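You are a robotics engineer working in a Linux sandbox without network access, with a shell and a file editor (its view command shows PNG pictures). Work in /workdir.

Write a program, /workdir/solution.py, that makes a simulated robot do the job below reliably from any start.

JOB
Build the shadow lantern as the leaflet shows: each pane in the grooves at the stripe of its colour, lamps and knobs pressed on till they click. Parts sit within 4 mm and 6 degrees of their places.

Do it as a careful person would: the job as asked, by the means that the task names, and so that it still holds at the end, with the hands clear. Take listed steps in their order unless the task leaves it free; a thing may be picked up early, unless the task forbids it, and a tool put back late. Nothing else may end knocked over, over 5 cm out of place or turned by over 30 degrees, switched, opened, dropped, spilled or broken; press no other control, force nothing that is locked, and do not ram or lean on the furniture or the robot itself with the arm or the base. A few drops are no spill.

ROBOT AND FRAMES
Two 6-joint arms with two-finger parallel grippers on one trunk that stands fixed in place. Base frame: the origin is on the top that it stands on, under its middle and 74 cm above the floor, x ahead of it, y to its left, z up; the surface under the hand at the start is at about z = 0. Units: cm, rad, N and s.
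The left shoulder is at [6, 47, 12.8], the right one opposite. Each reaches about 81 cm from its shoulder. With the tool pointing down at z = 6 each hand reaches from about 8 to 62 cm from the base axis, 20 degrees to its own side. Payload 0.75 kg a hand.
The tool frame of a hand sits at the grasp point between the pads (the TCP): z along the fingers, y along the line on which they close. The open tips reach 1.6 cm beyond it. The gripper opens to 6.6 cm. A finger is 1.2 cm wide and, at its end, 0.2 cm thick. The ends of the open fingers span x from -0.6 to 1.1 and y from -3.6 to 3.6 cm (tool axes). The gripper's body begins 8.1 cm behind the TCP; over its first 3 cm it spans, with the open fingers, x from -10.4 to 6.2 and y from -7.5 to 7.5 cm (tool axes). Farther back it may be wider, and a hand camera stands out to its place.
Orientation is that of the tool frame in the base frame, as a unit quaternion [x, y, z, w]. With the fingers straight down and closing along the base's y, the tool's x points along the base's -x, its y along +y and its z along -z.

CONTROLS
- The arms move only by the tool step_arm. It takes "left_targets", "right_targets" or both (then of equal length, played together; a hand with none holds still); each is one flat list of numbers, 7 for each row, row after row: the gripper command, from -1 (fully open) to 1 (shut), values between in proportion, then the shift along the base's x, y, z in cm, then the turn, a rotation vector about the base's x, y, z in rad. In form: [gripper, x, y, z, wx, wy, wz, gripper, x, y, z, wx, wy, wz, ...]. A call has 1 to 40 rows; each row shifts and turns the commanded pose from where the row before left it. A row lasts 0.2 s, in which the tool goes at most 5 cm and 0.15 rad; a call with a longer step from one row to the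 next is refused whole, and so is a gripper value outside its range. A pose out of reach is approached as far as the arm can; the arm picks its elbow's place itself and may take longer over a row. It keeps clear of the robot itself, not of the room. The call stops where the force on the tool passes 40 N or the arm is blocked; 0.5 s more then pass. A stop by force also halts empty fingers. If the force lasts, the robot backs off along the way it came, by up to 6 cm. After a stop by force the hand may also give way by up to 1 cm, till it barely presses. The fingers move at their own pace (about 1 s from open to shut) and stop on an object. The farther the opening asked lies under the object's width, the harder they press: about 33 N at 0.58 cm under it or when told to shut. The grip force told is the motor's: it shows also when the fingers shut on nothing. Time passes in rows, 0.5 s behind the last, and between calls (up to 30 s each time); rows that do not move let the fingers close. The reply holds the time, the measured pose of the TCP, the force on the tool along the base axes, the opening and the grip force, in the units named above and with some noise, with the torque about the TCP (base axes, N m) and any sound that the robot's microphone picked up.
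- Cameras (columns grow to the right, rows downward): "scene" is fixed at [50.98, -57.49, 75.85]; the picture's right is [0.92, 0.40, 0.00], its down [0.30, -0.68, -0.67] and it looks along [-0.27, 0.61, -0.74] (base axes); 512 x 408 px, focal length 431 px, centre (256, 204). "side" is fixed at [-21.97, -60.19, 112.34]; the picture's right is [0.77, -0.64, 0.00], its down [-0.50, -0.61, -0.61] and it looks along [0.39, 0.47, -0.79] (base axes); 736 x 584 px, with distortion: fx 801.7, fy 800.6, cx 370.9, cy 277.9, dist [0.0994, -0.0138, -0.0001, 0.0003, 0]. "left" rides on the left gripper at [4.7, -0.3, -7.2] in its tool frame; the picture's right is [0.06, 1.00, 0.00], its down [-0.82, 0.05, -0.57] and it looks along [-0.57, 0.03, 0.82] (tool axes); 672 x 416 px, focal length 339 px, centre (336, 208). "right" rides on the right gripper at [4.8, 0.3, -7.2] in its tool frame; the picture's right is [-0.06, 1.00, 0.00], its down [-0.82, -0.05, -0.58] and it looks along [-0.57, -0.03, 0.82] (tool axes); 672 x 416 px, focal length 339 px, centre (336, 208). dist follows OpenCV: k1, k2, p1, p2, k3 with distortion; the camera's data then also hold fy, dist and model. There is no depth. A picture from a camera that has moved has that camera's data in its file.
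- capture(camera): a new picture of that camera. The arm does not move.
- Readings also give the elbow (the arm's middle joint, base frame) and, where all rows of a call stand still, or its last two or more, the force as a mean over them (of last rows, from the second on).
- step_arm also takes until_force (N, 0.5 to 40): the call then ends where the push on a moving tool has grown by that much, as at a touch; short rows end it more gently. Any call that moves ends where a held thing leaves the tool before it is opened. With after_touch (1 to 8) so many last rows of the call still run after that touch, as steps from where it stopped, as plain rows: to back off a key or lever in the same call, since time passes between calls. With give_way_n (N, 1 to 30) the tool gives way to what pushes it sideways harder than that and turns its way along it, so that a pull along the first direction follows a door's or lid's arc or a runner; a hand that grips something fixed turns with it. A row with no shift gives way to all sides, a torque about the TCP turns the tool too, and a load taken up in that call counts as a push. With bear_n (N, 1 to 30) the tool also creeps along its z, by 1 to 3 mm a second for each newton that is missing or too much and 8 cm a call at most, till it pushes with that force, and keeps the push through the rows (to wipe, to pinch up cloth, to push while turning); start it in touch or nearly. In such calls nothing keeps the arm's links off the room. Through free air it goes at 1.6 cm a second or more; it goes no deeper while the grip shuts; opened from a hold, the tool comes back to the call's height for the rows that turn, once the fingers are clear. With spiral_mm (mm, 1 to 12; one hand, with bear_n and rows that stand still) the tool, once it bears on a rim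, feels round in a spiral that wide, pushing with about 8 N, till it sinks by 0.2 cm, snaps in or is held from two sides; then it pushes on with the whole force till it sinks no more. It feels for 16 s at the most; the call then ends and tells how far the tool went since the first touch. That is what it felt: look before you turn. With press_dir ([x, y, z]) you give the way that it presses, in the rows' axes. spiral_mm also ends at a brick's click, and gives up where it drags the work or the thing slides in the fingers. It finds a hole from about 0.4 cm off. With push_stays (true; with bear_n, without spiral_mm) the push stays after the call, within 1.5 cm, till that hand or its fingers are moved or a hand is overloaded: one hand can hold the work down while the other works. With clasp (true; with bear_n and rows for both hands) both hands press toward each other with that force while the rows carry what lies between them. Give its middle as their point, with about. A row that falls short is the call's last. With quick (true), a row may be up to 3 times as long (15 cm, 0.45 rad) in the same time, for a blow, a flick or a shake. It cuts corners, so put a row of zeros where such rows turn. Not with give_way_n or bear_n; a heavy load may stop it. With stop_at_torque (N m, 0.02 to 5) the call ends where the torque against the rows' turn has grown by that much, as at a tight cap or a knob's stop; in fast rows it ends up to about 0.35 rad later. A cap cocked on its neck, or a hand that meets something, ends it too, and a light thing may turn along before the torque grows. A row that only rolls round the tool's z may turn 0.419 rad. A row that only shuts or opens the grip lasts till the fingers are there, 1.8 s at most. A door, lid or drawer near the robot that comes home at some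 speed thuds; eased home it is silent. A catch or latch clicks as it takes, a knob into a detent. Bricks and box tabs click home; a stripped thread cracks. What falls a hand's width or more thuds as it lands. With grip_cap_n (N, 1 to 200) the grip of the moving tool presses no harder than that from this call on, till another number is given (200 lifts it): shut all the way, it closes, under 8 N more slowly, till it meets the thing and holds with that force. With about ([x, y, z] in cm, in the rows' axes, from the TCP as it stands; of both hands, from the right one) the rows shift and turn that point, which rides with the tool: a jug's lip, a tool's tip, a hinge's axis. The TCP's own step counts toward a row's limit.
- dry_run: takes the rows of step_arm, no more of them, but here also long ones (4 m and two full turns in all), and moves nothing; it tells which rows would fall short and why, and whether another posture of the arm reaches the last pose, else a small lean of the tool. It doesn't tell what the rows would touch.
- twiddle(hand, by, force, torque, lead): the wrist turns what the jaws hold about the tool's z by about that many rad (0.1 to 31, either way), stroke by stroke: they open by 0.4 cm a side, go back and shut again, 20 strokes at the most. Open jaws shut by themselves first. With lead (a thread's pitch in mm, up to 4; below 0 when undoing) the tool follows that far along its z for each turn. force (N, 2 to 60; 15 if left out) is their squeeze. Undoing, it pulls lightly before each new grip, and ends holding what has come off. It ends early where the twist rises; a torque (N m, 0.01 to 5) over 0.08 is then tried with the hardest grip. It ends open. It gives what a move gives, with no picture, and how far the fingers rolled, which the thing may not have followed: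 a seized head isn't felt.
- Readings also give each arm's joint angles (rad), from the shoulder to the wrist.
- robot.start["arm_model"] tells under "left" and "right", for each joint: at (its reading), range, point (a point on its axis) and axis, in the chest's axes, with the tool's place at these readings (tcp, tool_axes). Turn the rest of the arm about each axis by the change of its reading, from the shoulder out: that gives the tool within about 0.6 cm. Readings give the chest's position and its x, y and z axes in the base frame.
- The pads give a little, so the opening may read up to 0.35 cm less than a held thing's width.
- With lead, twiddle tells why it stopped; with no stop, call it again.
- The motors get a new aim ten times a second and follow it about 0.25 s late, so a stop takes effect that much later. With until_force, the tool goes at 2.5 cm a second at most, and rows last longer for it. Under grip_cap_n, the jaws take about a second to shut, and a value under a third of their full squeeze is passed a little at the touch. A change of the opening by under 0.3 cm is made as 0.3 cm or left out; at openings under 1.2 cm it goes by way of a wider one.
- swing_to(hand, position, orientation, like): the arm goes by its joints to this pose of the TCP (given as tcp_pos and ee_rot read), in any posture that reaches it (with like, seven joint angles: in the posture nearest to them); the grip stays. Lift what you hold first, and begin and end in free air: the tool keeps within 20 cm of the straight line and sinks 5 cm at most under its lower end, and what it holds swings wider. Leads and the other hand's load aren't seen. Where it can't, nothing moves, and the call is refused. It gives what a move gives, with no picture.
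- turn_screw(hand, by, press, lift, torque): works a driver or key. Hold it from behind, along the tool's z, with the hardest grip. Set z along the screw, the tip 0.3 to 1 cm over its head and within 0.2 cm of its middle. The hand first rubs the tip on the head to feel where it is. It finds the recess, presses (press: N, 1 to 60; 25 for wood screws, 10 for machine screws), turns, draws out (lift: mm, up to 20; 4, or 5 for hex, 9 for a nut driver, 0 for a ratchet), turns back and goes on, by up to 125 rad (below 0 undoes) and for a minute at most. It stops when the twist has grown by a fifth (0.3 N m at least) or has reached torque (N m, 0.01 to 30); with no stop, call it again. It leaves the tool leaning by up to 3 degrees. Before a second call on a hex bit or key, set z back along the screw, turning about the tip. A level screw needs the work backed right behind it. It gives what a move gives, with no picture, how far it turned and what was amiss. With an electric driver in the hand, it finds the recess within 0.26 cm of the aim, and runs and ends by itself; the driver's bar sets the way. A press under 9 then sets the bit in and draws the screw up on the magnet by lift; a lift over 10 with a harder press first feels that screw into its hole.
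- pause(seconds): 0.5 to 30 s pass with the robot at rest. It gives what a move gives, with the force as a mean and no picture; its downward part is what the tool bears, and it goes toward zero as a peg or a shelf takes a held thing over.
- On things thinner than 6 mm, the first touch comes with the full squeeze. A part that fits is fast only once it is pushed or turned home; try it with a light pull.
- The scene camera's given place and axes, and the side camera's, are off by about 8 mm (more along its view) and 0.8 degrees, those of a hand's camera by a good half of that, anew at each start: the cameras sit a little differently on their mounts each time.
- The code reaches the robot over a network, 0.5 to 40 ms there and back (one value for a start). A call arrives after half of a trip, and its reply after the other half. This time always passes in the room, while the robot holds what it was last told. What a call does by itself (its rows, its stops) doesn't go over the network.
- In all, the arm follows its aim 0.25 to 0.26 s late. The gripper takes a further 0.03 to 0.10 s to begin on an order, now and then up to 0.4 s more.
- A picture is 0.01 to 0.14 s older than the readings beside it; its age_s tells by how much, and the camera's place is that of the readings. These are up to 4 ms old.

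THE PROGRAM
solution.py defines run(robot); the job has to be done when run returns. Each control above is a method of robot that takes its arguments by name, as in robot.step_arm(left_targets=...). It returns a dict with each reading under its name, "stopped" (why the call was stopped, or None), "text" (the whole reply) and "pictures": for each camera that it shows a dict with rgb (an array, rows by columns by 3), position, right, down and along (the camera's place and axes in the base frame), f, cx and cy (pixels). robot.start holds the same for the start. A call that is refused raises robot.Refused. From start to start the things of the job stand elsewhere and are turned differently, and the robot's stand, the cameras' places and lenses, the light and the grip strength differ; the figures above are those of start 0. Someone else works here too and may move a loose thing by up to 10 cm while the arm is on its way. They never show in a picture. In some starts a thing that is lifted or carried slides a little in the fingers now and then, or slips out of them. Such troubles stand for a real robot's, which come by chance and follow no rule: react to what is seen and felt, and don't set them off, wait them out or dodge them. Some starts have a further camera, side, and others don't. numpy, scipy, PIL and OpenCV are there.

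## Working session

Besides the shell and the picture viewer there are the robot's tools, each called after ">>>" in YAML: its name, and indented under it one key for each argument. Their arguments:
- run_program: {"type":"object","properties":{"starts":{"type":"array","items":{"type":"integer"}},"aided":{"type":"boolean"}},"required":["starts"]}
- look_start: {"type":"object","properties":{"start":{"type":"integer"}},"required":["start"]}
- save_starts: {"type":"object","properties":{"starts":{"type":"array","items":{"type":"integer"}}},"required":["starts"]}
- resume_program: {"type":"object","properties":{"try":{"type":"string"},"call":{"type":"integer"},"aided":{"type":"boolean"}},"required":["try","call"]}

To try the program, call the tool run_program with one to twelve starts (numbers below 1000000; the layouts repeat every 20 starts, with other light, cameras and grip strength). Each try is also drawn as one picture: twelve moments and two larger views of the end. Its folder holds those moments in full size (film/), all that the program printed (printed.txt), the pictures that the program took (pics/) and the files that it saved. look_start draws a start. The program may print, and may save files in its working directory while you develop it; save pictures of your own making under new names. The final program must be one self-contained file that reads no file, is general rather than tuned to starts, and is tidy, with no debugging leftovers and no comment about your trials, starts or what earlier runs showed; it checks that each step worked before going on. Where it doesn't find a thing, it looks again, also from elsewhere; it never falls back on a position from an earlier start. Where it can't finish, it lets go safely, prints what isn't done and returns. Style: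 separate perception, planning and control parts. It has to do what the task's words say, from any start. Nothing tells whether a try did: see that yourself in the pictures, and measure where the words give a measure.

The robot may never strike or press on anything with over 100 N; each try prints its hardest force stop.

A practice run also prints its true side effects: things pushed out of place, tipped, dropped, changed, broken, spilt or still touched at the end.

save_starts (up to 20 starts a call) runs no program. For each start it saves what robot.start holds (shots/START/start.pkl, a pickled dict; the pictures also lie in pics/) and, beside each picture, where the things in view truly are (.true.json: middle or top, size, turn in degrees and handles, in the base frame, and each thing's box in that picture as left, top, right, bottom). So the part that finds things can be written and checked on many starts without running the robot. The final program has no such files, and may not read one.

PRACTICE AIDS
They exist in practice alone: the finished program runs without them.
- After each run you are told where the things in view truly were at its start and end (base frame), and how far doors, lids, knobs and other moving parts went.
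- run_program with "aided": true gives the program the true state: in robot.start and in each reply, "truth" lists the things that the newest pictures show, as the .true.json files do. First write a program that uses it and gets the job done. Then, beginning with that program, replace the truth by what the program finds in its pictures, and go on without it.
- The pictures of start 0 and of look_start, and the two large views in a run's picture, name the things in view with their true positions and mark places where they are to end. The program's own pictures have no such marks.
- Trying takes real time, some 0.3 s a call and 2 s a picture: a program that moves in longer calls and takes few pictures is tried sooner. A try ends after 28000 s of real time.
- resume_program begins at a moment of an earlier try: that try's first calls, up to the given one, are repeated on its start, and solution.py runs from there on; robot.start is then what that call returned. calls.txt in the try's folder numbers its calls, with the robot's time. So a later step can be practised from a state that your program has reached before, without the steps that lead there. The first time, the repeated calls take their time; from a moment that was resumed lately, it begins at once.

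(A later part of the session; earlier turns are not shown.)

```bash
cd /workdir; ls; wc -l src/*; ls dev; nproc; df -h /workdir | tail -1
```

```text
dev
mont.py
old
pics
runs
shots
solution.py
src
src_old1
src_old2
src_old3
src_old4
start0
summ.py
v
zoom.py
   150 src/a_geometry.py
   135 src/b_shapes.py
   140 src/c_parts.py
   366 src/d_fitting.py
   119 src/e_kit.py
   140 src/f_arm.py
   249 src/g_scene.py
   246 src/h_planning.py
   122 src/i_drive.py
   150 src/j_survey.py
   248 src/k_builder.py
   168 src/l_job.py
  2233 total
E.pkl
a1.py
a2.py
a4.py
a5.py
a6.py
aim.py
brief.sh
build.py
c1.pkl
c1.py
c2.py
c3.py
c4.py
c5.py
c6.py
calls.py
cov.py
dr.py
e1.py
e2.py
e3.py
e4.py
ent.py
ev.py
evd.py
evs.py
evv.sh
f1.py
final.py
hand.py
harness.py
j1.py
j2.py
jm.py
k1.py
k2.py
k3.py
k4.py
k5.py
k6.py
k7.py
kin.py
lastpics.py
m1.pkl
m1.py
m2.py
m3.py
m4.py
m_base.py
m_finger.py
meas.py
mid.py
p
p1.py
p2.py
p3.py
part.sh
r1.py
r2.py
sag.py
sh.py
sum.py
t1.py
t2.py
t3.py
t4.py
t5.py
t6.py
t7.py
t8.py
tailrun.sh
tt.py
util.py
v1.py
v2.py
v3.py
v4.py
v5.py
x_exp.py
x_fault.py
x_hand.py
x_id.py
x_id2.py
x_show.py
x_survey.py
x_sw.py
xlib.py
2
/dev/vda        252G  5.1G   77G   7% /
```

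```bash
cd /workdir; cat src/k_builder.py
```

```text
# ======================================================================================
# Control 3: taking a part and seating it
# ======================================================================================

PECKS = 16


class Fitter(Surveyor):
    """Carries out a plan, step by step; a step that fails raises a Setback."""

    def reach(self, arm, *poses):
        """The posture for the first of these poses that is within reach."""
        postures = (arm.joints_for(T, leeway) for leeway in (0, LEEWAY) for T in poses)
        q = next((q for q in postures if q is not None), None)
        if q is None:
            raise Setback(f"a pose is beyond the {arm.hand} arm's reach")
        return q

    def make_room(self, plan):
        """Takes the idle arm out of the way; the working one goes first where it hems that one in."""
        idle = self.scene.other(plan.arm)
        withdraw = self.park if idle is self.nearer_first(plan.part)[0] else self.rest
        try:
            withdraw(idle)
        except Setback:
            self.rest(plan.arm)
            withdraw(idle)
        if idle.gap < OPEN - 0.3:
            self.drives[idle].fingers(OPEN)

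    def gripping(self, plan):
        kind = plan.part.kind
        return max(0.1, 0.6 * kind.width - 0.2) < plan.arm.gap < kind.width + 0.35

    def take(self, plan):
        arm, part, kind = plan.arm, plan.part, plan.part.kind
        drive = self.drives[arm]
        self.go(arm, self.reach(arm, backed(plan.grasp(), 6)))
        drive.fingers(kind.opening)
        if self.sight([arm], part)[0] < SEEN:
            if not self.inspect([arm], part):
                raise Setback(f"the {kind.name} is not where it was")
            self.go(arm, self.reach(arm, backed(plan.grasp(), 6)))
        self.approach(arm, backed(plan.grasp(), 2.5))
        for rise in (0, 0.25):
            drive.line(shifted(plan.grasp(), rise * UP), pace=0.8)
            print("  grasp error", twist_between(plan.grasp(), arm.pose()), end="")  # DBG
            drive.fingers(0, kind.squeeze)
            print("  gap", arm.gap, "error", twist_between(plan.grasp(), arm.pose()))  # DBG
            if self.gripping(plan):
                self.grasped(plan)
                return drive.line(shifted(arm.pose(), plan.lift * UP), free=False)
            if arm.gap < kind.width:
                break
            drive.fingers(kind.opening)
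        raise Setback(f"the fingers missed the {kind.name}")

    def approach(self, arm, T):
        """Takes the tool straight to a pose, again till it comes to rest there."""
        for within in (0.25, 0.35, 0.5):
            self.drives[arm].line(T)
            if np.linalg.norm((arm.pose() - T)[:3, 3]) < within:
                return
        raise Setback(f"the {arm.hand} hand is held up on its way")

    def grasped(self, plan):
        """Enters the part as held: the pads centre it, and along them it stays as it was."""
        plan.origin = plan.part.T @ upright(yaw=plan.turn)
        slip = inverse(plan.arm.pose()) @ plan.grasp() @ rigid(None, PINCH)
        slip = rigid(rot_y(rotvec(slip[:3, :3])[1]), slip[:3, 3] * (1, 0, 1))
        self.scene.put(plan.part, slip, plan.part.kind.grip_doubt, plan.arm, inverse(plan.pinch))

    def held_at(self, plan, rise):
        """The tool's pose with the part that far over the mouth of its seat."""
        return mouth(self.scene, plan, rise) @ inverse(plan.part.on_parent)

    def depth(self, plan):
        tip = plan.part.kind.tip * UP
        return (apply(mouth(self.scene, plan), tip) - apply(plan.part.T, tip))[2]

    def subjects(self, plan):
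        return [plan.part, self.scene.base] + hosts_of(self.scene, plan.part.kind, plan.seat)

    def look(self, plan, arms, subjects=None):
        """Measures the held part, which may have slid, and what it goes onto; gives those that were seen."""
        scene, part = self.scene, plan.part
        if not self.gripping(plan):
            raise Setback(f"the {part.kind.name} has left the fingers")
        shots = [scene.photograph(arm) for arm in arms]
        method = partial(search_with_jumps, {part.pose: SLIDE, scene.base.pose: SHOVE})
        found = scene.study(shots, subjects or self.subjects(plan), method)
        if found[part][0] < SEEN and found[part][1] > 60:
            found[part] = scene.regain(part, shots)
        print("  look", *[arm.hand for arm in arms], [np.round(v, 2).tolist() for v in found.values()], "doubt %.3f" % misgiving(scene, plan), "grip", twist_between(rigid(None, PINCH), part.pose.T), "off", self.off(plan))  # DBG
        if refuting(sighting for subject, sighting in found.items() if subject is not part):
            raise Setback("the base is not where it was")
        return {subject for subject, (share, points) in found.items() if share >= SEEN}

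    def bring(self, plan):
        scene, arm, kind = self.scene, plan.arm, plan.part.kind
        if refuting([self.sight([scene.other(arm)], scene.base)]):
            raise Setback("the base is not where it was")
        self.go(arm, self.reach(arm, *(self.held_at(plan, kind.clear - kind.entry + more) for more in (0.5, 0, -0.4))))
        scene.belief.loosen(plan.part.pose, 0.5 * kind.grip_doubt)
        scene.belief.loosen(scene.base.pose, spread(0.05, 0, 0, 0.3))
        self.look(plan, [arm])
        self.drives[arm].line(self.held_at(plan, kind.perch))

    def observe(self, plan):
        """Measures the held part against its seat with both hands' cameras, from as many sides as help."""
        scene, observer = self.scene, self.scene.other(plan.arm)
        seen = self.look(plan, [plan.arm])
        for count in range(3):
            doubt = misgiving(scene, plan)
            if count and doubt < 0.03:
                break
            views = [q for hope, q in ranked_views(scene, plan, self.subjects(plan)) if hope < 0.85 * doubt or not count]
            if not any(self.try_going(observer, q) for q in views[:6]):
                break
            seen |= self.look(plan, [observer])
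        if plan.part not in seen or len(seen) < 2:
            raise Setback(f"the {plan.part.kind.name} is not seen over its seat")

    def look_again(self, plan):
        """Measures anew after a touch, which may have shifted the held part, its hosts and the base."""
        scene = self.scene
        scene.belief.loosen(plan.part.pose, plan.part.kind.grip_doubt * (0.5, 0.2, 0.5, 0.4, 0.8, 0.4))
        scene.belief.loosen(scene.base.pose, spread(0.04, 0, 0, 0.25))
        for host in self.subjects(plan)[2:]:
            scene.belief.loosen(host.pose, spread(0.015, 0, 0.2, 0.7))
        self.keep_in_sight(plan)

    def keep_in_sight(self, plan, subjects=None):
        if plan.part not in self.look(plan, self.drives, subjects):
            raise Setback(f"the {plan.part.kind.name} is no longer seen in the fingers")

    def hover(self, plan, offset, rise=0.35, within=0.1):
        """Brings the part down to a spot over the mouth of its seat, again till it comes to rest there."""
        high, low = (shifted(self.held_at(plan, rise + more), offset) for more in (0.55, 0))
        tip = apply(plan.part.on_parent, plan.part.kind.tip * UP)
        for count in range(5):
            self.drives[plan.arm].line(*[high] * int(-self.depth(plan) < rise + 0.35), low, pace=0.5, slack=False)
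            miss = apply(plan.arm.pose(), tip) - apply(low, tip)
            print("    hover", (10 * miss).round(1), end="")  # DBG
            if np.linalg.norm(miss * (1, 1, 0.4)) < within + 0.02 * count:
                break
        print()  # DBG

    def caught(self, plan):
        """Whether the held part has swung or slid, as a wide one does unfelt where it is held up."""
        kind, before = plan.part.kind, plan.part.pose.T
        self.keep_in_sight(plan, [plan.part])
        slip = np.abs(twist_between(before, plan.part.pose.T))
        return slip[4] > max(0.04, 0.3 / (kind.lever + kind.width / 2)) or slip[2] > 0.3

    def sink(self, plan, offset):
        """Lowers the part in short steps till something bears it; gives how far it then is over its seat."""
        arm, drive, entry, borne = plan.arm, self.drives[plan.arm], plan.part.kind.entry, False
        unladen, depth = arm.force[2], self.depth(plan)
        goal = depth
        while not borne and depth < entry:
            goal = max(0.22, goal + 0.15, min(depth + np.clip(0.6 * depth, 0.3, 1.0), entry + 0.25))
            drive.line(shifted(self.held_at(plan, -goal), offset), pace=0.5, free=False, slack=False)
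            before, depth = depth, self.depth(plan)
            borne = goal - depth > (0.12 if arm.force[2] > unladen + 3.5 else max(0.35, 0.65 * (goal - before)))
            print("      sink %.2f" % goal, self.off(plan), "F %.1f" % (arm.force[2] - unladen))  # DBG
            if plan.part.kind.wide and before < 0.5 <= depth and self.caught(plan):
                return entry
            if 1 < depth < entry - 2.5 and goal - depth < 0.25:
                drive.learn()
        return entry - depth

    def insert(self, plan):
        """Pecks in a widening pattern till the part goes down to its seat, with a fresh look now and then."""
        kind, drive, jammed = plan.part.kind, self.drives[plan.arm], False
        if kind.perch > 2:
            self.hover(plan, np.zeros(3), kind.perch - 0.4, 0.18)
        for count in range(PECKS):
            if jammed or count and count % (2 if kind.lever > 3 else 3) == 0:
                drive.line(self.held_at(plan, 1.0), pace=0.5, free=not jammed)
                self.look_again(plan)
            offset = 0.06 * np.sqrt(max(0, count - 1)) * heading(2.4 * count)
            print("   peck", count, (10 * offset[:2]).round(1), end="")  # DBG
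            self.hover(plan, offset)
            left = self.sink(plan, offset)
            jammed = kind.home < left < kind.entry - 0.35
            if jammed:
                drive.relax()
                self.look_again(plan)
                left = self.sink(plan, 0 * offset)
            if left < kind.home:
                return
            if kind.steady and plan.askew:
                raise Setback(f"the {kind.name} has slid in the fingers")
        raise Setback(f"the {kind.name} does not find its seat")

    def press(self, plan):
        """Pushes harder and harder till the part clicks."""
        arm, drive, posture = plan.arm, self.drives[plan.arm], plan.arm.q
        foot = (forward(arm.hand, posture) @ plan.part.on_parent)[:3, 3]
        for force in range(10, plan.part.kind.press + 1, 5):
            drive.push(posture, foot, force)
            print("    push", force, self.off(plan), "F", arm.force)  # DBG
            if any(word in sound for sound in drive.sounds for word in ("snap", "click")):
                plan.clicked = True
                return
        raise Setback(f"the {plan.part.kind.name} does not click")

    def let_go(self, plan):
        drive = self.drives[plan.arm]
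        drive.relax()
        drive.fingers(plan.part.kind.release)

    def back_off(self, arm):
        tool = arm.pose()
        self.drives[arm].line(backed(tool, 2), pace=0.6)
        self.drives[arm].line(backed(tool, 5))

    def seat(self, plan):
        """Brings the held part to its seat and leaves it there."""
        kind = plan.part.kind
        self.bring(plan)
        self.observe(plan)
        mark(self, plan, "over")  # DBG
        self.drives[plan.arm].sounds.clear()
        self.insert(plan)
        if kind.press:
            self.press(plan)
        self.let_go(plan)
        self.scene.put(plan.part, plan.seat, spread(0.04, 0.15, 0.2, 2 * bool(kind.period)), self.scene.base)
        self.back_off(plan.arm)

    def confirm(self, plan):
        """Checks with both cameras that the part sits where it should; one that has clicked need not show."""
        part = plan.part
        sighting = self.sight(self.drives, part)
        print("  confirm", np.round(sighting, 2), twist_between(plan.seat, part.on_parent))  # DBG
        if not plan.clicked and not self.inspect([plan.arm, self.scene.other(plan.arm)], part, sighting):
            raise Setback(f"the {part.kind.name} is not seen at its seat")
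        if not plan.fulfilled:
            raise Setback(f"the {part.kind.name} does not sit right")
        mark(self, plan, "done")  # DBG

    def off(self, plan):  # DBG
        tip, M, T = plan.part.kind.tip * UP, mouth(self.scene, plan), plan.part.T  # DBG
        return np.r_[10 * (apply(T, tip) - apply(M, tip)), 1000 * rotvec(T[:3, :3] @ M[:3, :3].T)].round(1)  # DBG
```

```bash
cd /workdir; cat src/l_job.py src/j_survey.py
```

```text
# ======================================================================================
# The job: the leaflet's steps, and what to do after a setback
# ======================================================================================

ATTEMPTS = 6


def persist(step, recover, failure):
    """Tries a step, and again after a recovery whenever there is a setback."""
    for attempt in range(ATTEMPTS):
        try:
            if attempt:
                recover()
            return step()
        except Setback as setback:
            print(f"Setback: {setback}.")
            print("!!", setback, "call", CALLS())  # DBG
    raise Setback(failure)


class Builder(Fitter):
    """Works through the leaflet."""

    def __init__(self, robot):
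        super().__init__(robot)
        self.plan, self.seated = None, []

    def agenda(self):
        """The seats in the leaflet's order; within a step, the far ones first."""
        base = self.scene.base.T
        return [task for step in LEAFLET for task in
                sorted(step, key=lambda task: -np.linalg.norm((base @ task[1])[:3, 3] - SHOULDERS[task[0].hand]))]

    def unseated(self, kind):
        return [thing for thing in self.scene.things if thing.kind is kind and thing not in self.seated]

    def fetch(self, kind, seat):
        """Takes up a part for a seat; one that sits amiss on the base goes before those in store."""
        self.plan, parts = None, self.unseated(kind)
        if not parts:
            raise Setback(f"no {kind.name} has been found")
        self.plan = plan_move(self.scene, [part for part in parts if part.mounted] or parts, seat)
        print(kind.name, self.plan.arm.hand, "tilt %.0f cost %.1f" % (np.degrees(np.arccos(-self.plan.pinch[2, 2])), self.plan.cost), seat[:3, 3])  # DBG
        self.make_room(self.plan)
        self.take(self.plan)

    def install(self, kind, seat):
        if not (self.plan and (self.plan.part.held or self.plan.fulfilled)):
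            self.fetch(kind, seat)
        if self.plan.part.held:
            self.seat(self.plan)
        self.confirm(self.plan)
        self.seated.append(self.plan.part)
        self.plan = None

    def note_fall(self, plan):
        """Enters a part that has left the fingers where it most likely came down."""
        scene, part = self.scene, plan.part
        place, doubt = part.middle * (1, 1, 0), spread(0.25, 0.15, 1.5, 3)
        if np.linalg.norm((part.T - plan.origin)[:2, 3]) < 2:
            scene.put(part, plan.origin, doubt)
        elif np.linalg.norm((part.T - mouth(scene, plan))[:2, 3]) < 2:
            scene.put(part, plan.seat, doubt * (0.5, 0.5, 3, 1, 1, 1), scene.base)
        else:
            scene.put(part, upright(*place[:2], TRAY / 2, yaw_of(part.T)), doubt)

    def rise(self, plan):
        """Draws the working hand out of whatever it is at, with the part if it still holds that."""
        scene, arm, part = self.scene, plan.arm, plan.part
        self.drives[arm].relax()
        if part.held and not self.gripping(plan):
            self.note_fall(plan)
        if part.held:
            rise = part.kind.clear - part.kind.entry + self.depth(plan) - 0.4
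            near = np.linalg.norm((part.T - mouth(scene, plan))[:2, 3]) < 3
            rise = max(rise if near else plan.origin[2, 3] + plan.lift - part.T[2, 3], 0.5)
            self.drives[arm].line(shifted(arm.pose(), rise * UP), pace=0.7, free=False)
        elif Space(scene, arm).clearance(arm.q) < ROOM:
            self.drives[arm].fingers(max(arm.gap, part.kind.release))
            self.back_off(arm)

    def put_back(self, plan):
        """Sets the held part down where it was taken."""
        arm, drive, part = plan.arm, self.drives[plan.arm], plan.part
        places = [plan.origin @ inverse(grip) for grip in (part.on_parent, plan.grip)]
        tool = arm.pose(self.reach(arm, *places))
        self.go(arm, self.reach(arm, shifted(tool, (plan.lift + 1) * UP)))
        for rise in np.arange(plan.lift, -0.6, -0.3):
            drive.line(shifted(tool, rise * UP), pace=0.5, free=False, slack=False)
            if arm.pose()[2, 3] > tool[2, 3] + rise + 0.35:
                break
        self.let_go(plan)
        self.scene.put(part, plan.origin, spread(0.25, 0.1, 1, 3))
        self.back_off(arm)

    def track_down(self, thing, arms):
        """Makes sure where a thing is, at its known place or elsewhere; says whether it was found."""
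        found = self.inspect(arms[:1], thing)
        if thing.mounted and not (found and thing.sits_right):
            views = (view for view in CLOSE_VIEWS if self.face(arms[0], thing.middle, [view]))
            shots = [self.scene.photograph(arms[0]) for _ in itertools.islice(views, 2)]
            found |= convincing([self.scene.regain(thing, shots)])
        found = found or self.seek(thing, arms)
        self.rest(arms[0])
        return found

    def regroup(self, kind):
        """After a setback: draws the arms back and makes sure of the base and of the part."""
        scene, plan = self.scene, self.plan
        if plan:
            self.rise(plan)
        free = [arm for arm in self.nearer_first(scene.base) if not scene.on(arm)]
        for arm in sorted(self.drives, key=lambda arm: plan is not None and arm is plan.arm):
            self.rest(arm)
        for arm in free:
            self.drives[arm].fingers(OPEN)
        if not self.track_down(scene.base, free):
            raise Setback("the base is nowhere to be seen")
        if plan and plan.part.held:
            scene.belief.loosen(plan.part.pose, SLIDE)
            self.look(plan, [plan.arm], [plan.part])
            if not (kind.steady and plan.askew):
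                return
            self.put_back(plan)
        parts = [plan.part] if plan else self.unseated(kind)
        for thing in [part.parent for part in parts if part.parent and not part.mounted][:1] + parts:
            if not self.track_down(thing, self.nearer_first(thing)):
                if thing.kind not in LOOSE or thing.mounted:
                    raise Setback(f"the {thing.kind.name} is nowhere to be seen")
                scene.forget(thing)
                self.plan = None
        for arm in filter(self.missing, self.drives):
            self.scan(arm)
            self.rest(arm)

    def release(self):
        if self.plan:
            self.rise(self.plan)
            if self.plan.part.held:
                self.put_back(self.plan)

    def stand_down(self):
        """Lets go of what is still held and takes the hands clear."""
        for step in [self.release] + [partial(self.rest, arm) for arm in [*self.drives] * 2]:
            try:
                step()
            except Setback as setback:
                print(f"Setback: {setback}.")

    def build(self):
        try:
            persist(self.survey, self.stand_down, "the kit could not be surveyed")
            for kind, seat in self.agenda():
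                persist(partial(self.install, kind, seat), partial(self.regroup, kind), f"the {kind.name} could not be seated")
        except Setback as setback:
            left = [kind.name for step in LEAFLET for kind, _ in step]
            for part in self.seated:
                left.remove(part.kind.name)
            print(f"Not finished: {setback}. Still to be seated: {', '.join(left)}.")
        else:
            print("The lantern is built.")
        self.stand_down()


def run(robot):
    Builder(robot).build()


# ======================================================================================
# Control 2: looking around
# ======================================================================================

# Viewpoints as (swing, tilt, distance); the swing is outward for positive values.
BASE_VIEWS = [(0, 5, 34), (50, 22, 37), (-35, 8, 34), (80, 5, 33), (0, 25, 38), (25, 12, 35)]
TRAY_VIEWS = {  # each with its target
    "right": [((20, -24, 2), 20, 5, 32), ((16, -32, 2), 30, 0, 32), ((30, -32, 2), -45, 10, 33),
              ((35, -22, 4), 45, 10, 32), ((26, -22, 2), -50, 10, 33)],
    "left": [((22, 26, 2), 0, 5, 32), ((16, 32, 2), 30, 0, 32), ((18, 24, 2), -60, 0, 35),
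             ((24, 16, 2), 45, 10, 33), ((37, 20, 4), 45, 15, 34), ((34, 18, 3), -30, 10, 33)]}
CLOSE_VIEWS = [(25, 15, 27), (-25, 15, 27), (0, 30, 32), (50, 30, 32)]
REST_VIEWS = [(0, 28, 43), (20, 25, 43), (0, 20, 45), (40, 20, 45)]
PARKED = np.array([0.3, -0.7, 2.0, 0, 1.3, 0])
STANDS = (PANE_RACK, POST_RACK, SPINDLE_BLOCK)
LOOSE = {DRUM: 1, FRAME: 1, WHEEL: 1, LAMP: 2, KNOB: 4}


class Surveyor:
    """Moves the cameras about to find the base and the parts."""

    def __init__(self, robot):
        self.scene = Scene(robot)
        arms = list(self.scene.arms.values())
        self.drives = {arm: Drive(robot, arm, arms) for arm in arms}

    def try_going(self, arm, q):
        """Takes an arm to a posture if there is a free way; says whether there was one."""
        path = Space(self.scene, arm).route(q)
        if path and np.abs(q - arm.q).max() > 0.01:
            arm.trail += [arm.q, *path[:-1]]
            self.drives[arm].follow(path)
        if not path: print("  no way", arm.hand, arm.q, q)  # DBG
        return bool(path)

    def go(self, arm, q):
        if not self.try_going(arm, q):
            raise Setback(f"the {arm.hand} arm has no free way")

    def face(self, arm, target, views):
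        """Brings the camera to the first of these viewpoints that is free; says whether there was one."""
        space, outward = Space(self.scene, arm), -np.sign(SHOULDERS[arm.hand][1])
        for swing, tilt, distance in views:
            q = viewpoint(arm, np.array(target, float), outward * swing, tilt, distance)
            if q is not None and space.clearance(q) >= ROOM and self.try_going(arm, q):
                return True
        return False

    def site(self):
        base = self.scene.base
        return base.middle if base else np.append(np.mean(AREAS["base"], 1), DECK)

    def rest(self, arm):
        """Draws an arm back to its own side, from where it overlooks the base."""
        if not self.face(arm, self.site(), REST_VIEWS):
            raise Setback(f"the {arm.hand} arm cannot draw back")

    def park(self, arm):
        """Draws an arm so far out that the other one can work on its side."""
        self.go(arm, PARKED * (np.sign(-SHOULDERS[arm.hand][1]), 1, 1, 1, 1, 1))

    def sight(self, arms, thing):
        """Looks for a thing, with what it stands on or bears, about where it was; gives the sighting."""
        scene, root = self.scene, thing.parent or thing
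        group = [root] + scene.on(root)
        scene.belief.loosen(root.pose, spread(0.15, 0.03, 0.2, 0.6))
        for member in group[1:] if root is not scene.base else ():
            scene.belief.loosen(member.pose, spread(0.03, 0.02, 0.4, 0.4))
        method = partial(search_with_jumps, {thing.pose: SLIP, root.pose: SHOVE})
        found = scene.study([scene.photograph(arm) for arm in arms], group, method)
        print("  spot", *[arm.hand for arm in arms], thing.kind.name, [np.round(v, 2).tolist() for v in found.values()], thing.middle)  # DBG
        if thing is root:
            return pooled(found.values())
        sighting = found.pop(thing)
        return sighting if root is not scene.base or convincing(found.values()) else (0.0, 0)

    def inspect(self, arms, thing, *sightings):
        """Looks for a thing at its known place from one side after another, till all sightings together are sure."""
        for arm, view in itertools.product(arms, CLOSE_VIEWS):
            if not convincing(sightings) and self.face(arm, thing.middle, [view]):
                sightings += (self.sight([arm], thing),)
        return convincing(sightings)

    def nearer_first(self, thing):
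        return sorted(self.drives, key=lambda arm: np.linalg.norm(thing.middle - SHOULDERS[arm.hand]))

    def seek(self, thing, arms):
        """Searches ever wider around its last place for a thing that is no longer there."""
        scene, place = self.scene, thing.middle * (1, 1, 0)
        scene.surveyed = False
        try:
            for reach, arm in itertools.product((12, 20), arms):
                way = heading(bearing(arm, place))
                shots = [scene.photograph(arm) for swing, tilt in ((25, 8), (-25, 18)) for step in (-0.6, 0, 0.6)
                         if self.face(arm, place + step * reach * way, [(swing, tilt, 35), (0, tilt + 10, 40)])]
                self.rest(arm)
                if shots and scene.relocate(thing, shots, reach):
                    return True
            return False
        finally:
            scene.surveyed = True

    def calibrate(self, arm):
        """Learns the arm's errors from the base and the fingers as its camera sees them."""
        scene, sightings, method = self.scene, 0, partial(search_from, arm.mount, MOUNT_DEPTHS)
        for view in BASE_VIEWS:
            if sightings < 3 and self.face(arm, self.site(), [view]):
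                shots = [scene.photograph(arm)]
                found = scene.study(shots, [arm], method)  # DBG
                print(arm.hand, "fingers", np.round(found[arm], 2), twist_between(arm.nominal_mount, arm.mount.T))  # DBG
                if found[arm][0] >= SEEN:  # ALT if scene.study(shots, [arm], method)[arm][0] >= SEEN:
                    method = Fit
                if scene.base is None:
                    sightings += scene.find_base(shots) is not None
                else:
                    found = scene.study(shots, [scene.base], search)[scene.base]
                    print(arm.hand, "base", np.round(found, 2))  # DBG
                    sightings += found[0] >= SEEN
        if sightings < 2:
            raise Setback(f"the {arm.hand} camera does not find the base")

    def missing(self, arm):
        kinds = [thing.kind for thing in self.scene.things]
        wanted = {**dict.fromkeys(STANDS, 1), **LOOSE}
        return {kind: n - kinds.count(kind) for kind, n in wanted.items() if kind.hand == arm.hand and n > kinds.count(kind)}

    def scan(self, arm):
        """Looks over the arm's side, again from elsewhere while something is missing."""
        scene, shots, area = self.scene, [], AREAS[arm.hand]
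        for turn in (0, 30, -25):
            if not self.missing(arm):
                break
            shots = shots[-6:] + [scene.photograph(arm) for target, swing, tilt, distance in TRAY_VIEWS[arm.hand]
                                  if self.face(arm, target, [(swing + turn, tilt, distance), (turn, 5, distance + 2)])]
            for kind, count in self.missing(arm).items():
                if kind in STANDS:
                    scene.find_stand(kind, shots, area)
                else:
                    scene.find(kind, shots, scene.before_leaflet(area), count)

    def survey(self):
        scene = self.scene
        for hand in ("right", "left"):
            arm = scene.arms[hand]
            self.rest(scene.other(arm))
            self.calibrate(arm)
            self.scan(arm)
        scene.surveyed = True
```

```bash
cd /workdir; cat src/a_geometry.py src/b_shapes.py src/c_parts.py
```

```text
import copy
import heapq
import itertools
from dataclasses import dataclass, replace
from functools import lru_cache, partial

import cv2
import numpy as np
from scipy.spatial import ConvexHull
from scipy.spatial.transform import Rotation

# ======================================================================================
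# Geometry: rigid transforms are 4 x 4 matrices; lengths are in cm, angles in rad
# ======================================================================================

DEG = np.pi / 180
UP = np.array([0.0, 0.0, 1.0])


def rot(vector):
    return cv2.Rodrigues(np.asarray(vector, float))[0]


def rot_z(angle):
    c, s = np.cos(angle), np.sin(angle)
    return np.array([[c, -s, 0], [s, c, 0], [0, 0, 1]])


def rot_y(angle):
    c, s = np.cos(angle), np.sin(angle)
    return np.array([[c, 0, s], [0, 1, 0], [-s, 0, c]])


def rotvec(R):
    return Rotation.from_matrix(R).as_rotvec()


def rigid(R=None, p=(0, 0, 0)):
    T = np.eye(4)
    T[:3, :3] = np.eye(3) if R is None else R
    T[:3, 3] = p
    return T


def upright(x=0.0, y=0.0, z=0.0, yaw=0.0):
    return rigid(rot_z(yaw), (x, y, z))


def inverse(T):
    return rigid(T[:3, :3].T, -T[:3, :3].T @ T[:3, 3])


def apply(T, points):
    return np.asarray(points, float) @ T[:3, :3].T + T[:3, 3]


def nudged(T, twist):
    """T shifted and turned in its own axes."""
    return T @ rigid(rot(twist[3:]), twist[:3])


def twist_between(A, B):
    """The twist that takes A to B, in A's axes."""
    D = inverse(A) @ B
    return np.r_[D[:3, 3], rotvec(D[:3, :3])]


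def shifted(T, shift):
    """T shifted in its parent's axes."""
    return rigid(None, shift) @ T


def yaw_of(T):
    return np.arctan2(T[1, 0] - T[0, 1], T[0, 0] + T[1, 1])


def lean_of(T):
    return np.arccos(np.clip(T[2, 2], -1, 1))


def wrapped(angle, period=2 * np.pi):
    return (angle + period / 2) % period - period / 2


def unit(v):
    v = np.asarray(v, float)
    return v / (np.linalg.norm(v, axis=-1, keepdims=True) + 1e-12)


def heading(azimuth):
    return np.array([np.cos(azimuth), np.sin(azimuth), 0.0])


def adjoint(T):
    """Turns a twist in T's own axes into the same motion in its parent's."""
    R, (x, y, z) = T[:3, :3], T[:3, 3]
    return np.block([[R, np.array([[0, -z, y], [z, 0, -x], [-y, x, 0]]) @ R], [np.zeros((3, 3)), R]])


class Solid:
    """The convex hull of up to 24 points."""

    def __init__(self, points):
        hull = ConvexHull(np.array(points, float))
        self.corners = hull.points[hull.vertices]
        self.planes = hull.equations[np.unique(hull.equations.round(5), axis=0, return_index=True)[1]]
        on = np.abs(self.corners @ self.planes[:, :3].T + self.planes[:, 3]) < 1e-4
        ends = np.argwhere(np.triu(on.astype(int) @ on.T >= 2, 1))
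        edges = self.corners[ends[:, 0]] - self.corners[ends[:, 1]]
        self.edges = self._distinct(edges[np.argsort(-np.linalg.norm(edges, axis=1))], 5)
        self.normals = self._distinct(self.planes[:, :3], 9)

    @staticmethod
    def _distinct(ways, count):
        ways = unit(ways)
        return np.resize(ways[~np.triu(np.abs(ways @ ways.T) > 0.999, 1).any(0)], (count, 3))


class Hull:
    """Several solids, stacked for distance queries."""

    def __init__(self, corners, normals, edges):
        self.corners, self.normals, self.edges = corners, normals, edges
        self.low, self.high = corners.min(1), corners.max(1)

    @classmethod
    def of(cls, solids):
        return cls(np.array([np.resize(s.corners, (24, 3)) for s in solids]),
                   np.array([s.normals for s in solids]), np.array([s.edges for s in solids]))

    @classmethod
    def joined(cls, hulls):
        return cls(*(np.concatenate([getattr(h, name) for h in hulls]) for name in ("corners", "normals", "edges")))

    def at(self, T):
        return Hull(apply(T, self.corners), self.normals @ T[:3, :3].T, self.edges @ T[:3, :3].T)

    def distance(self, other, limit):
        """The gap to another hull by separating axes; gaps over the limit read as the limit."""
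        apart = np.maximum(self.low[:, None] - other.high, other.low - self.high[:, None])
        i, j = np.nonzero(apart.max(2) < limit)
        if not len(i):
            return limit
        skew = np.cross(self.edges[i][:, :, None], other.edges[j][:, None]).reshape(len(i), -1, 3)
        axes = np.concatenate([self.normals[i], other.normals[j], unit(skew + 1e-9)], 1).transpose(0, 2, 1)
        a, b = self.corners[i] @ axes, other.corners[j] @ axes
        gaps = np.maximum(a.min(1) - b.max(1), b.min(1) - a.max(1)).max(1)
        return min(limit, np.maximum(gaps, np.linalg.norm(apart[i, j].clip(0), axis=1) - 9 * (gaps < 0)).min())




# ======================================================================================
# Perception 1: shapes, as sampled edges and convex solids
# ======================================================================================

# How the inner side of an edge differs from the outer one: weights on log R, G, B, and on any change at all.
ANY, BRIGHT, DARK, RED, YELLOW, WARM, GOLD = range(7)
CONTRASTS = np.array([[0, 0, 0, 2], [1.4, 0.9, 0, 0], [-1.4, -0.9, 0, 0], [3, -3, 0, 0], [1, 2, -3, 0],
                      [3, 0, -3, 0], [1, 2, -3, 0.7]], np.float32)
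EDGE_STEP = 0.2


class Shape:
    """Edges that show in pictures, and convex solids that hide what lies behind them."""

    def __init__(self, glossy=False):
        self.glossy, self.scale = glossy, np.ones(3)
        self.rows, self.cones, self.solids = [], [], []

    def _edge(self, at, along, inward, face_a, face_b, kind, length):
        columns = [np.broadcast_to(np.asarray(c, float), np.shape(at)) for c in (at, along, inward, face_a, face_b)]
        self.rows.append(np.c_[np.hstack(columns), np.full(len(at), kind), np.full(len(at), length / len(at))])

    def line(self, a, b, face_a, face_b, kind, inward=None, step=EDGE_STEP):
        """An edge between two faces, seen where it is an outline; with one face, a marking."""
        a, b = np.array(a, float), np.array(b, float)
        length = np.linalg.norm(b - a)
        count = max(2, round(length / step))
        trim = min(0.1 / length, 0.2)
        at = a + np.linspace(trim, 1 - trim, count)[:, None] * (b - a)
        inward = -np.add(face_a, face_b) if inward is None else inward
        self._edge(at, unit(b - a), inward, face_a, face_b, kind, length)

    def patch(self, corners, face, kind, step=EDGE_STEP):
        corners = np.array(corners, float)
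        for a, b in zip(corners, np.roll(corners, -1, 0)):
            self.line(a, b, face, face, kind, corners.mean(0) - (a + b) / 2, step)

    def flat_patch(self, x, y, z, half_x, half_y, kind):
        self.patch([(x + i * half_x, y + j * half_y, z) for i, j in ((1, 1), (-1, 1), (-1, -1), (1, -1))], UP, kind)

    def ring(self, x, y, z, radius, face_a, face_b, kind, inward=None):
        """A level circle; its faces are given as (outward, upward) normals."""
        count = int(np.clip(round(radius * 6) * 6, 18, 90))
        angle = np.arange(count) * 2 * np.pi / count
        out = np.c_[np.cos(angle), np.sin(angle), 0 * angle]
        a, b = (face[0] * out + face[1] * UP for face in (face_a, face_b))
        if inward is None:
            inward = -out if np.allclose(face_a, face_b) else -(a + b)
        self._edge((x, y, z) + radius * out, np.cross(UP, out), inward, a, b, kind, 2 * np.pi * radius)

    def spot(self, x, y, z, radius, kind):
        self.ring(x, y, z, radius, (0, 1), (0, 1), kind)

    def band(self, low, high, radius, kind):
        for z, inward in ((low, UP), (high, -UP)):
            self.ring(0, 0, z, radius, (1, 0), (1, 0), kind, inward)

    def solid(self, points):
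        self.solids.append(Solid(points))

    def box(self, low, high, kind=None, opaque=True, step=EDGE_STEP):
        ends = np.array([low, high], float)
        if opaque:
            self.solid(list(itertools.product(*ends.T)))
        if kind is None:
            return
        for axis, i, j in itertools.product(range(3), (0, 1), (0, 1)):
            u, v = (axis + 1) % 3, (axis + 2) % 3
            a = ends[0].copy()
            a[u], a[v] = ends[i, u], ends[j, v]
            b = a.copy()
            b[axis] = ends[1, axis]
            self.line(a, b, np.eye(3)[u] * (2 * i - 1), np.eye(3)[v] * (2 * j - 1), kind, step=step)

    def turned(self, profile, kind, x=0.0, y=0.0, opaque=True):
        """A convex body of revolution with flat ends; the profile lists (radius, z) upward."""
        profile = np.array(profile, float)
        slopes = np.diff(profile, axis=0)
        faces = [(0, -1), *unit(np.c_[slopes[:, 1], -slopes[:, 0]]), (0, 1)]
        if kind is not None:
            for (radius, z), below, above in zip(profile, faces, faces[1:]):
                self.ring(x, y, z, radius, below, above, kind)
            self.cones += [(x, y, a, b, face, kind) for a, b, face in zip(profile, profile[1:], faces[1:])]
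        if opaque:
            around = [1.04 * heading(k * np.pi / 4) for k in range(8)]
            self.solid([(x, y, z) + radius * way for radius, z in profile for way in around])

    def done(self):
        self.rows = np.vstack(self.rows) if self.rows else np.zeros((0, 17))
        self.corners = np.vstack([solid.corners for solid in self.solids])
        self.hull = Hull.of(self.solids)
        return self

    @classmethod
    def joined(cls, placed):
        """One shape made of others, each upright in its place."""
        whole = cls()
        for shape, T in placed:
            ways = shape.rows[:, 3:15].reshape(-1, 3) @ T[:3, :3].T
            whole.rows.append(np.c_[apply(T, shape.rows[:, :3]), ways.reshape(-1, 12), shape.rows[:, 15:]])
            whole.cones += [(*apply(T, (x, y, 0))[:2], a + (0, T[2, 3]), b + (0, T[2, 3]), *rest)
                            for x, y, a, b, *rest in shape.cones]
            whole.solids += [Solid(apply(T, solid.corners)) for solid in shape.solids]
        return whole.done()

    def outline(self, eye):
        """Rows of (point, tangent, inward, kind, length) and whether each faces the eye."""
        rows, eye = self.rows, eye / self.scale
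        sight = unit(eye - rows[:, :3])
        a, b = (rows[:, 9:12] * sight).sum(1), (rows[:, 12:15] * sight).sum(1)
        marking = (rows[:, 9:12] == rows[:, 12:15]).all(1)
        grazing = 0.2 if self.glossy else 0.03
        parts = [rows[:, [0, 1, 2, 3, 4, 5, 6, 7, 8, 15, 16]]]
        shown = [np.where(marking, a > 0.12, (np.minimum(a, b) < 0) & (np.maximum(a, b) > grazing))]
        for x, y, low, high, face, kind in self.cones:
            to_eye = eye - (x, y, low[1])
            cosine = (face[0] * low[0] - face[1] * to_eye[2]) / (face[0] * np.hypot(*to_eye[:2]) + 1e-9)
            length = np.linalg.norm(high - low)
            count = max(2, round(length / EDGE_STEP))
            radius, z = (low + ((np.arange(count) + 0.5) / count)[:, None] * (high - low)).T
            for side in (1, -1):
                out = heading(np.arctan2(to_eye[1], to_eye[0]) + side * np.arccos(np.clip(cosine, -1, 1)))
                at = (x, y, 0) + np.outer(radius, out) + np.outer(z, UP)
                rest = np.r_[unit(at[-1] - at[0]), -out, kind, length / count]
                parts.append(np.c_[at, np.tile(rest, (count, 1))])
                shown.append(np.full(count, abs(cosine) < 0.95))
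        return np.vstack(parts) * np.r_[self.scale, np.ones(8)], np.concatenate(shown)

    def squashed(self, share):
        """The shape pressed along its y to that share of its width."""
        shape = copy.copy(self)
        shape.scale = np.array([1 + 0.2 * (1 - share), share, 1])
        return shape


# ======================================================================================
# Perception 2: the kit and the gripper
# ======================================================================================

DECK = 2.4     # the height of the base's top
CORNER = 4.91  # from the base's middle to a post's axis, along x and along y
CORNERS = [(x * CORNER, y * CORNER) for x, y in itertools.product((1, -1), repeat=2)]


def base_shape():
    """The plinth with its stripes, its sockets for the posts and the spindle, and its lamp holders."""
    shape = Shape(glossy=True)
    shape.box((-7, -7, 0.18), (7, 7, DECK), DARK, step=0.3)
    for side in (1, -1):
        shape.flat_patch(side * 6.18, 0, DECK, 0.58, 3.65, YELLOW)
        shape.flat_patch(0, side * 6.18, DECK, 3.65, 0.58, RED)
        shape.turned([(0.73, DECK), (0.73, 2.78)], BRIGHT, side * 1.76)
        shape.turned([(0.29, 2.78), (0.29, 3.8)], None, side * 1.76)
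    for x, y in CORNERS:
        shape.flat_patch(x, y, DECK, 0.92, 0.92, DARK)
    shape.spot(0, 0, DECK, 0.6, DARK)
    return shape.done()


def lamp_shape():
    shape = Shape()
    shape.turned([(0.725, 0), (0.69, 2.55), (0.57, 2.76)], BRIGHT)
    shape.ring(0, 0, 1.34, 0.725, (1, 0), (1, 0), YELLOW, UP)
    return shape.done()


def wheel_shape():
    """An open ring, and the hub with its bore."""
    shape = Shape()
    shape.turned([(2.81, 0), (2.81, 1.01)], YELLOW, opaque=False)
    shape.turned([(2.81, 0), (2.81, 0.85)], None)
    shape.ring(0, 0, 1.01, 2.81, (1, 0), (0, -1), ANY, -UP)
    for radius in (0.7, 0.31):
        shape.spot(0, 0, 1.13, radius, ANY)
    return shape.done()


def drum_shape():
    shape = Shape()
    shape.turned([(2.92, 0), (2.92, 6.4)], ANY)
    for low in (0.42, 5.61):
        shape.band(low, low + 0.38, 2.92, RED)
    shape.turned([(0.8, 6.4), (0.8, 7.0)], ANY)
    shape.spot(0, 0, 7.0, 0.3, DARK)
    return shape.done()


def spindle_shape():
    shape = Shape()
    shape.turned([(0.48, 0), (0.6, 0.12), (0.6, 10.56)], ANY)
    shape.turned([(0.25, 10.56), (0.25, 12.68), (0.15, 12.85)], ANY)
    return shape.done()


def post_shape():
    """A square bar with a groove in each face and a pin on top."""
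    shape, half, top = Shape(glossy=True), 0.877, 12.68
    shape.box((-half, -half, 0), (half, half, top), RED)
    for k, side in itertools.product(range(4), (1, -1)):
        out, across = heading(k * np.pi / 2), side * heading((k + 1) * np.pi / 2)
        foot = half * out + 0.225 * across
        shape.line(foot + 1.9 * UP, foot + top * UP, out, out, BRIGHT, across, 0.4)
    shape.turned([(0.3, top), (0.3, 14.52), (0.1, 14.85)], ANY)
    return shape.done()


def pane_shape(kind, print_kind):
    """A plate with five-petalled blossoms printed on both faces."""
    shape, skin, height = Shape(), 0.145, 10.72
    shape.box((-skin, -4.35, 0), (skin, 4.35, height), kind)
    blossoms = [(0, 0, 1, 30)] + [(2.43 * y, 3.755 * z, 0.3, 15) for y, z in itertools.product((1, -1), repeat=2)]
    for (y, z, scale, count), side in itertools.product(blossoms, (1, -1)):
        angle = np.arange(count) * 2 * np.pi / count
        off = wrapped(angle, 2 * np.pi / 5)
        radius = scale * (1.08 * np.cos(off) + np.sqrt(0.81 ** 2 - (1.08 * np.sin(off)) ** 2))
        outline = np.c_[0 * angle, radius * np.sin(angle), radius * np.cos(angle)]
        shape.patch(outline + (side * skin, y, z + height / 2), (side, 0, 0), print_kind)
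    return shape.done()


def frame_shape():
    shape, outer, inner, top = Shape(glossy=True), 6.06, 3.9, 0.78
    shape.box((-outer, -outer, 0), (outer, outer, top), RED, opaque=False)
    for k in range(4):
        R = rot_z(k * np.pi / 2)
        shape.solid([R @ p for p in itertools.product((inner, outer), (-outer, outer), (0, top))])
        for z, face in ((top, UP), (0, -UP)):
            shape.line(R @ (inner, -inner, z), R @ (inner, inner, z), face, -R[:, 0], RED)
        shape.spot(*R @ (4.9, 4.9, top), 0.355, DARK)
    return shape.done()


def knob_shape():
    shape = Shape()
    shape.turned([(0.74, 0), (0.74, 0.41)], GOLD)
    shape.turned([(0.66, 0.58), (0.85, 1.02), (0.85, 1.7), (0.58, 2.08), (0.1, 2.42)], GOLD, opaque=False)
    shape.turned([(0.78, 0.7), (0.78, 1.8), (0.2, 2.45)], None)
    return shape.done()


def block_shape(x, y, z):
    shape = Shape()
    shape.box((-x, -y, 0), (x, y, z), ANY, step=0.4)
    return shape.done()


def finger_shape(side):
    """A finger in the tool's frame, with its tip's inner face at y = 0."""
    shape = Shape()
    flip = np.array([1, side, 1])
    near, far = np.array([0.92, 0, 1.7]) * flip, np.array([-0.06, 0, 1.7]) * flip
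    facing = unit((1, 0, -1.5))
    shape.line(near, far, facing, facing, DARK, -UP + side * np.array([0, 1, 0]), 0.1)
    shape.line(far, (-1.79, 0.476, -2.9) * flip, facing, facing, DARK, (0, side, 0))
    shape.line((0.92, 0.181, 1.7) * flip, (1.444, 1.31, -0.9) * flip, facing, facing, DARK, (0, -side, -1))
    shape.solid(np.array([(0.92, 0, 1.7), (-0.06, 0, 1.7), (0.92, 0.18, 1.7), (-0.06, 0.18, 1.7),
                          (2.12, 0.6, -4.2), (2.12, 2.8, -4.2), (-2.28, 0.6, -4.2), (-2.28, 2.8, -4.2)]) * flip)
    shape.box(*np.sort(np.array([(-2.4, 0.2, -7.4), (2.4, 2.9, -3.9)]) * flip, 0))
    return shape.done()


def boxes_shape(*boxes):
    shape = Shape()
    for low, high in boxes:
        shape.box(low, high)
    return shape.done()


FINGERS = {side: finger_shape(side) for side in (1, -1)}
PALM = boxes_shape(((-2.2, -7.6, -10), (2.2, 7.6, -7.0)), ((-2.8, -2.9, -22.5), (3.2, 2.9, -10)),
                   ((2, -1.7, -9.8), (6.3, 1.7, -6.6)), ((-10.6, -2.6, -14.5), (-2.8, 2.6, -9.3)))
FOREARM = boxes_shape(((-2.8, -3.2, -33), (2.8, 3.2, 2)))
ELBOW = boxes_shape(((-8, -5.2, -8), (2.5, 5.2, 2.5)))
```

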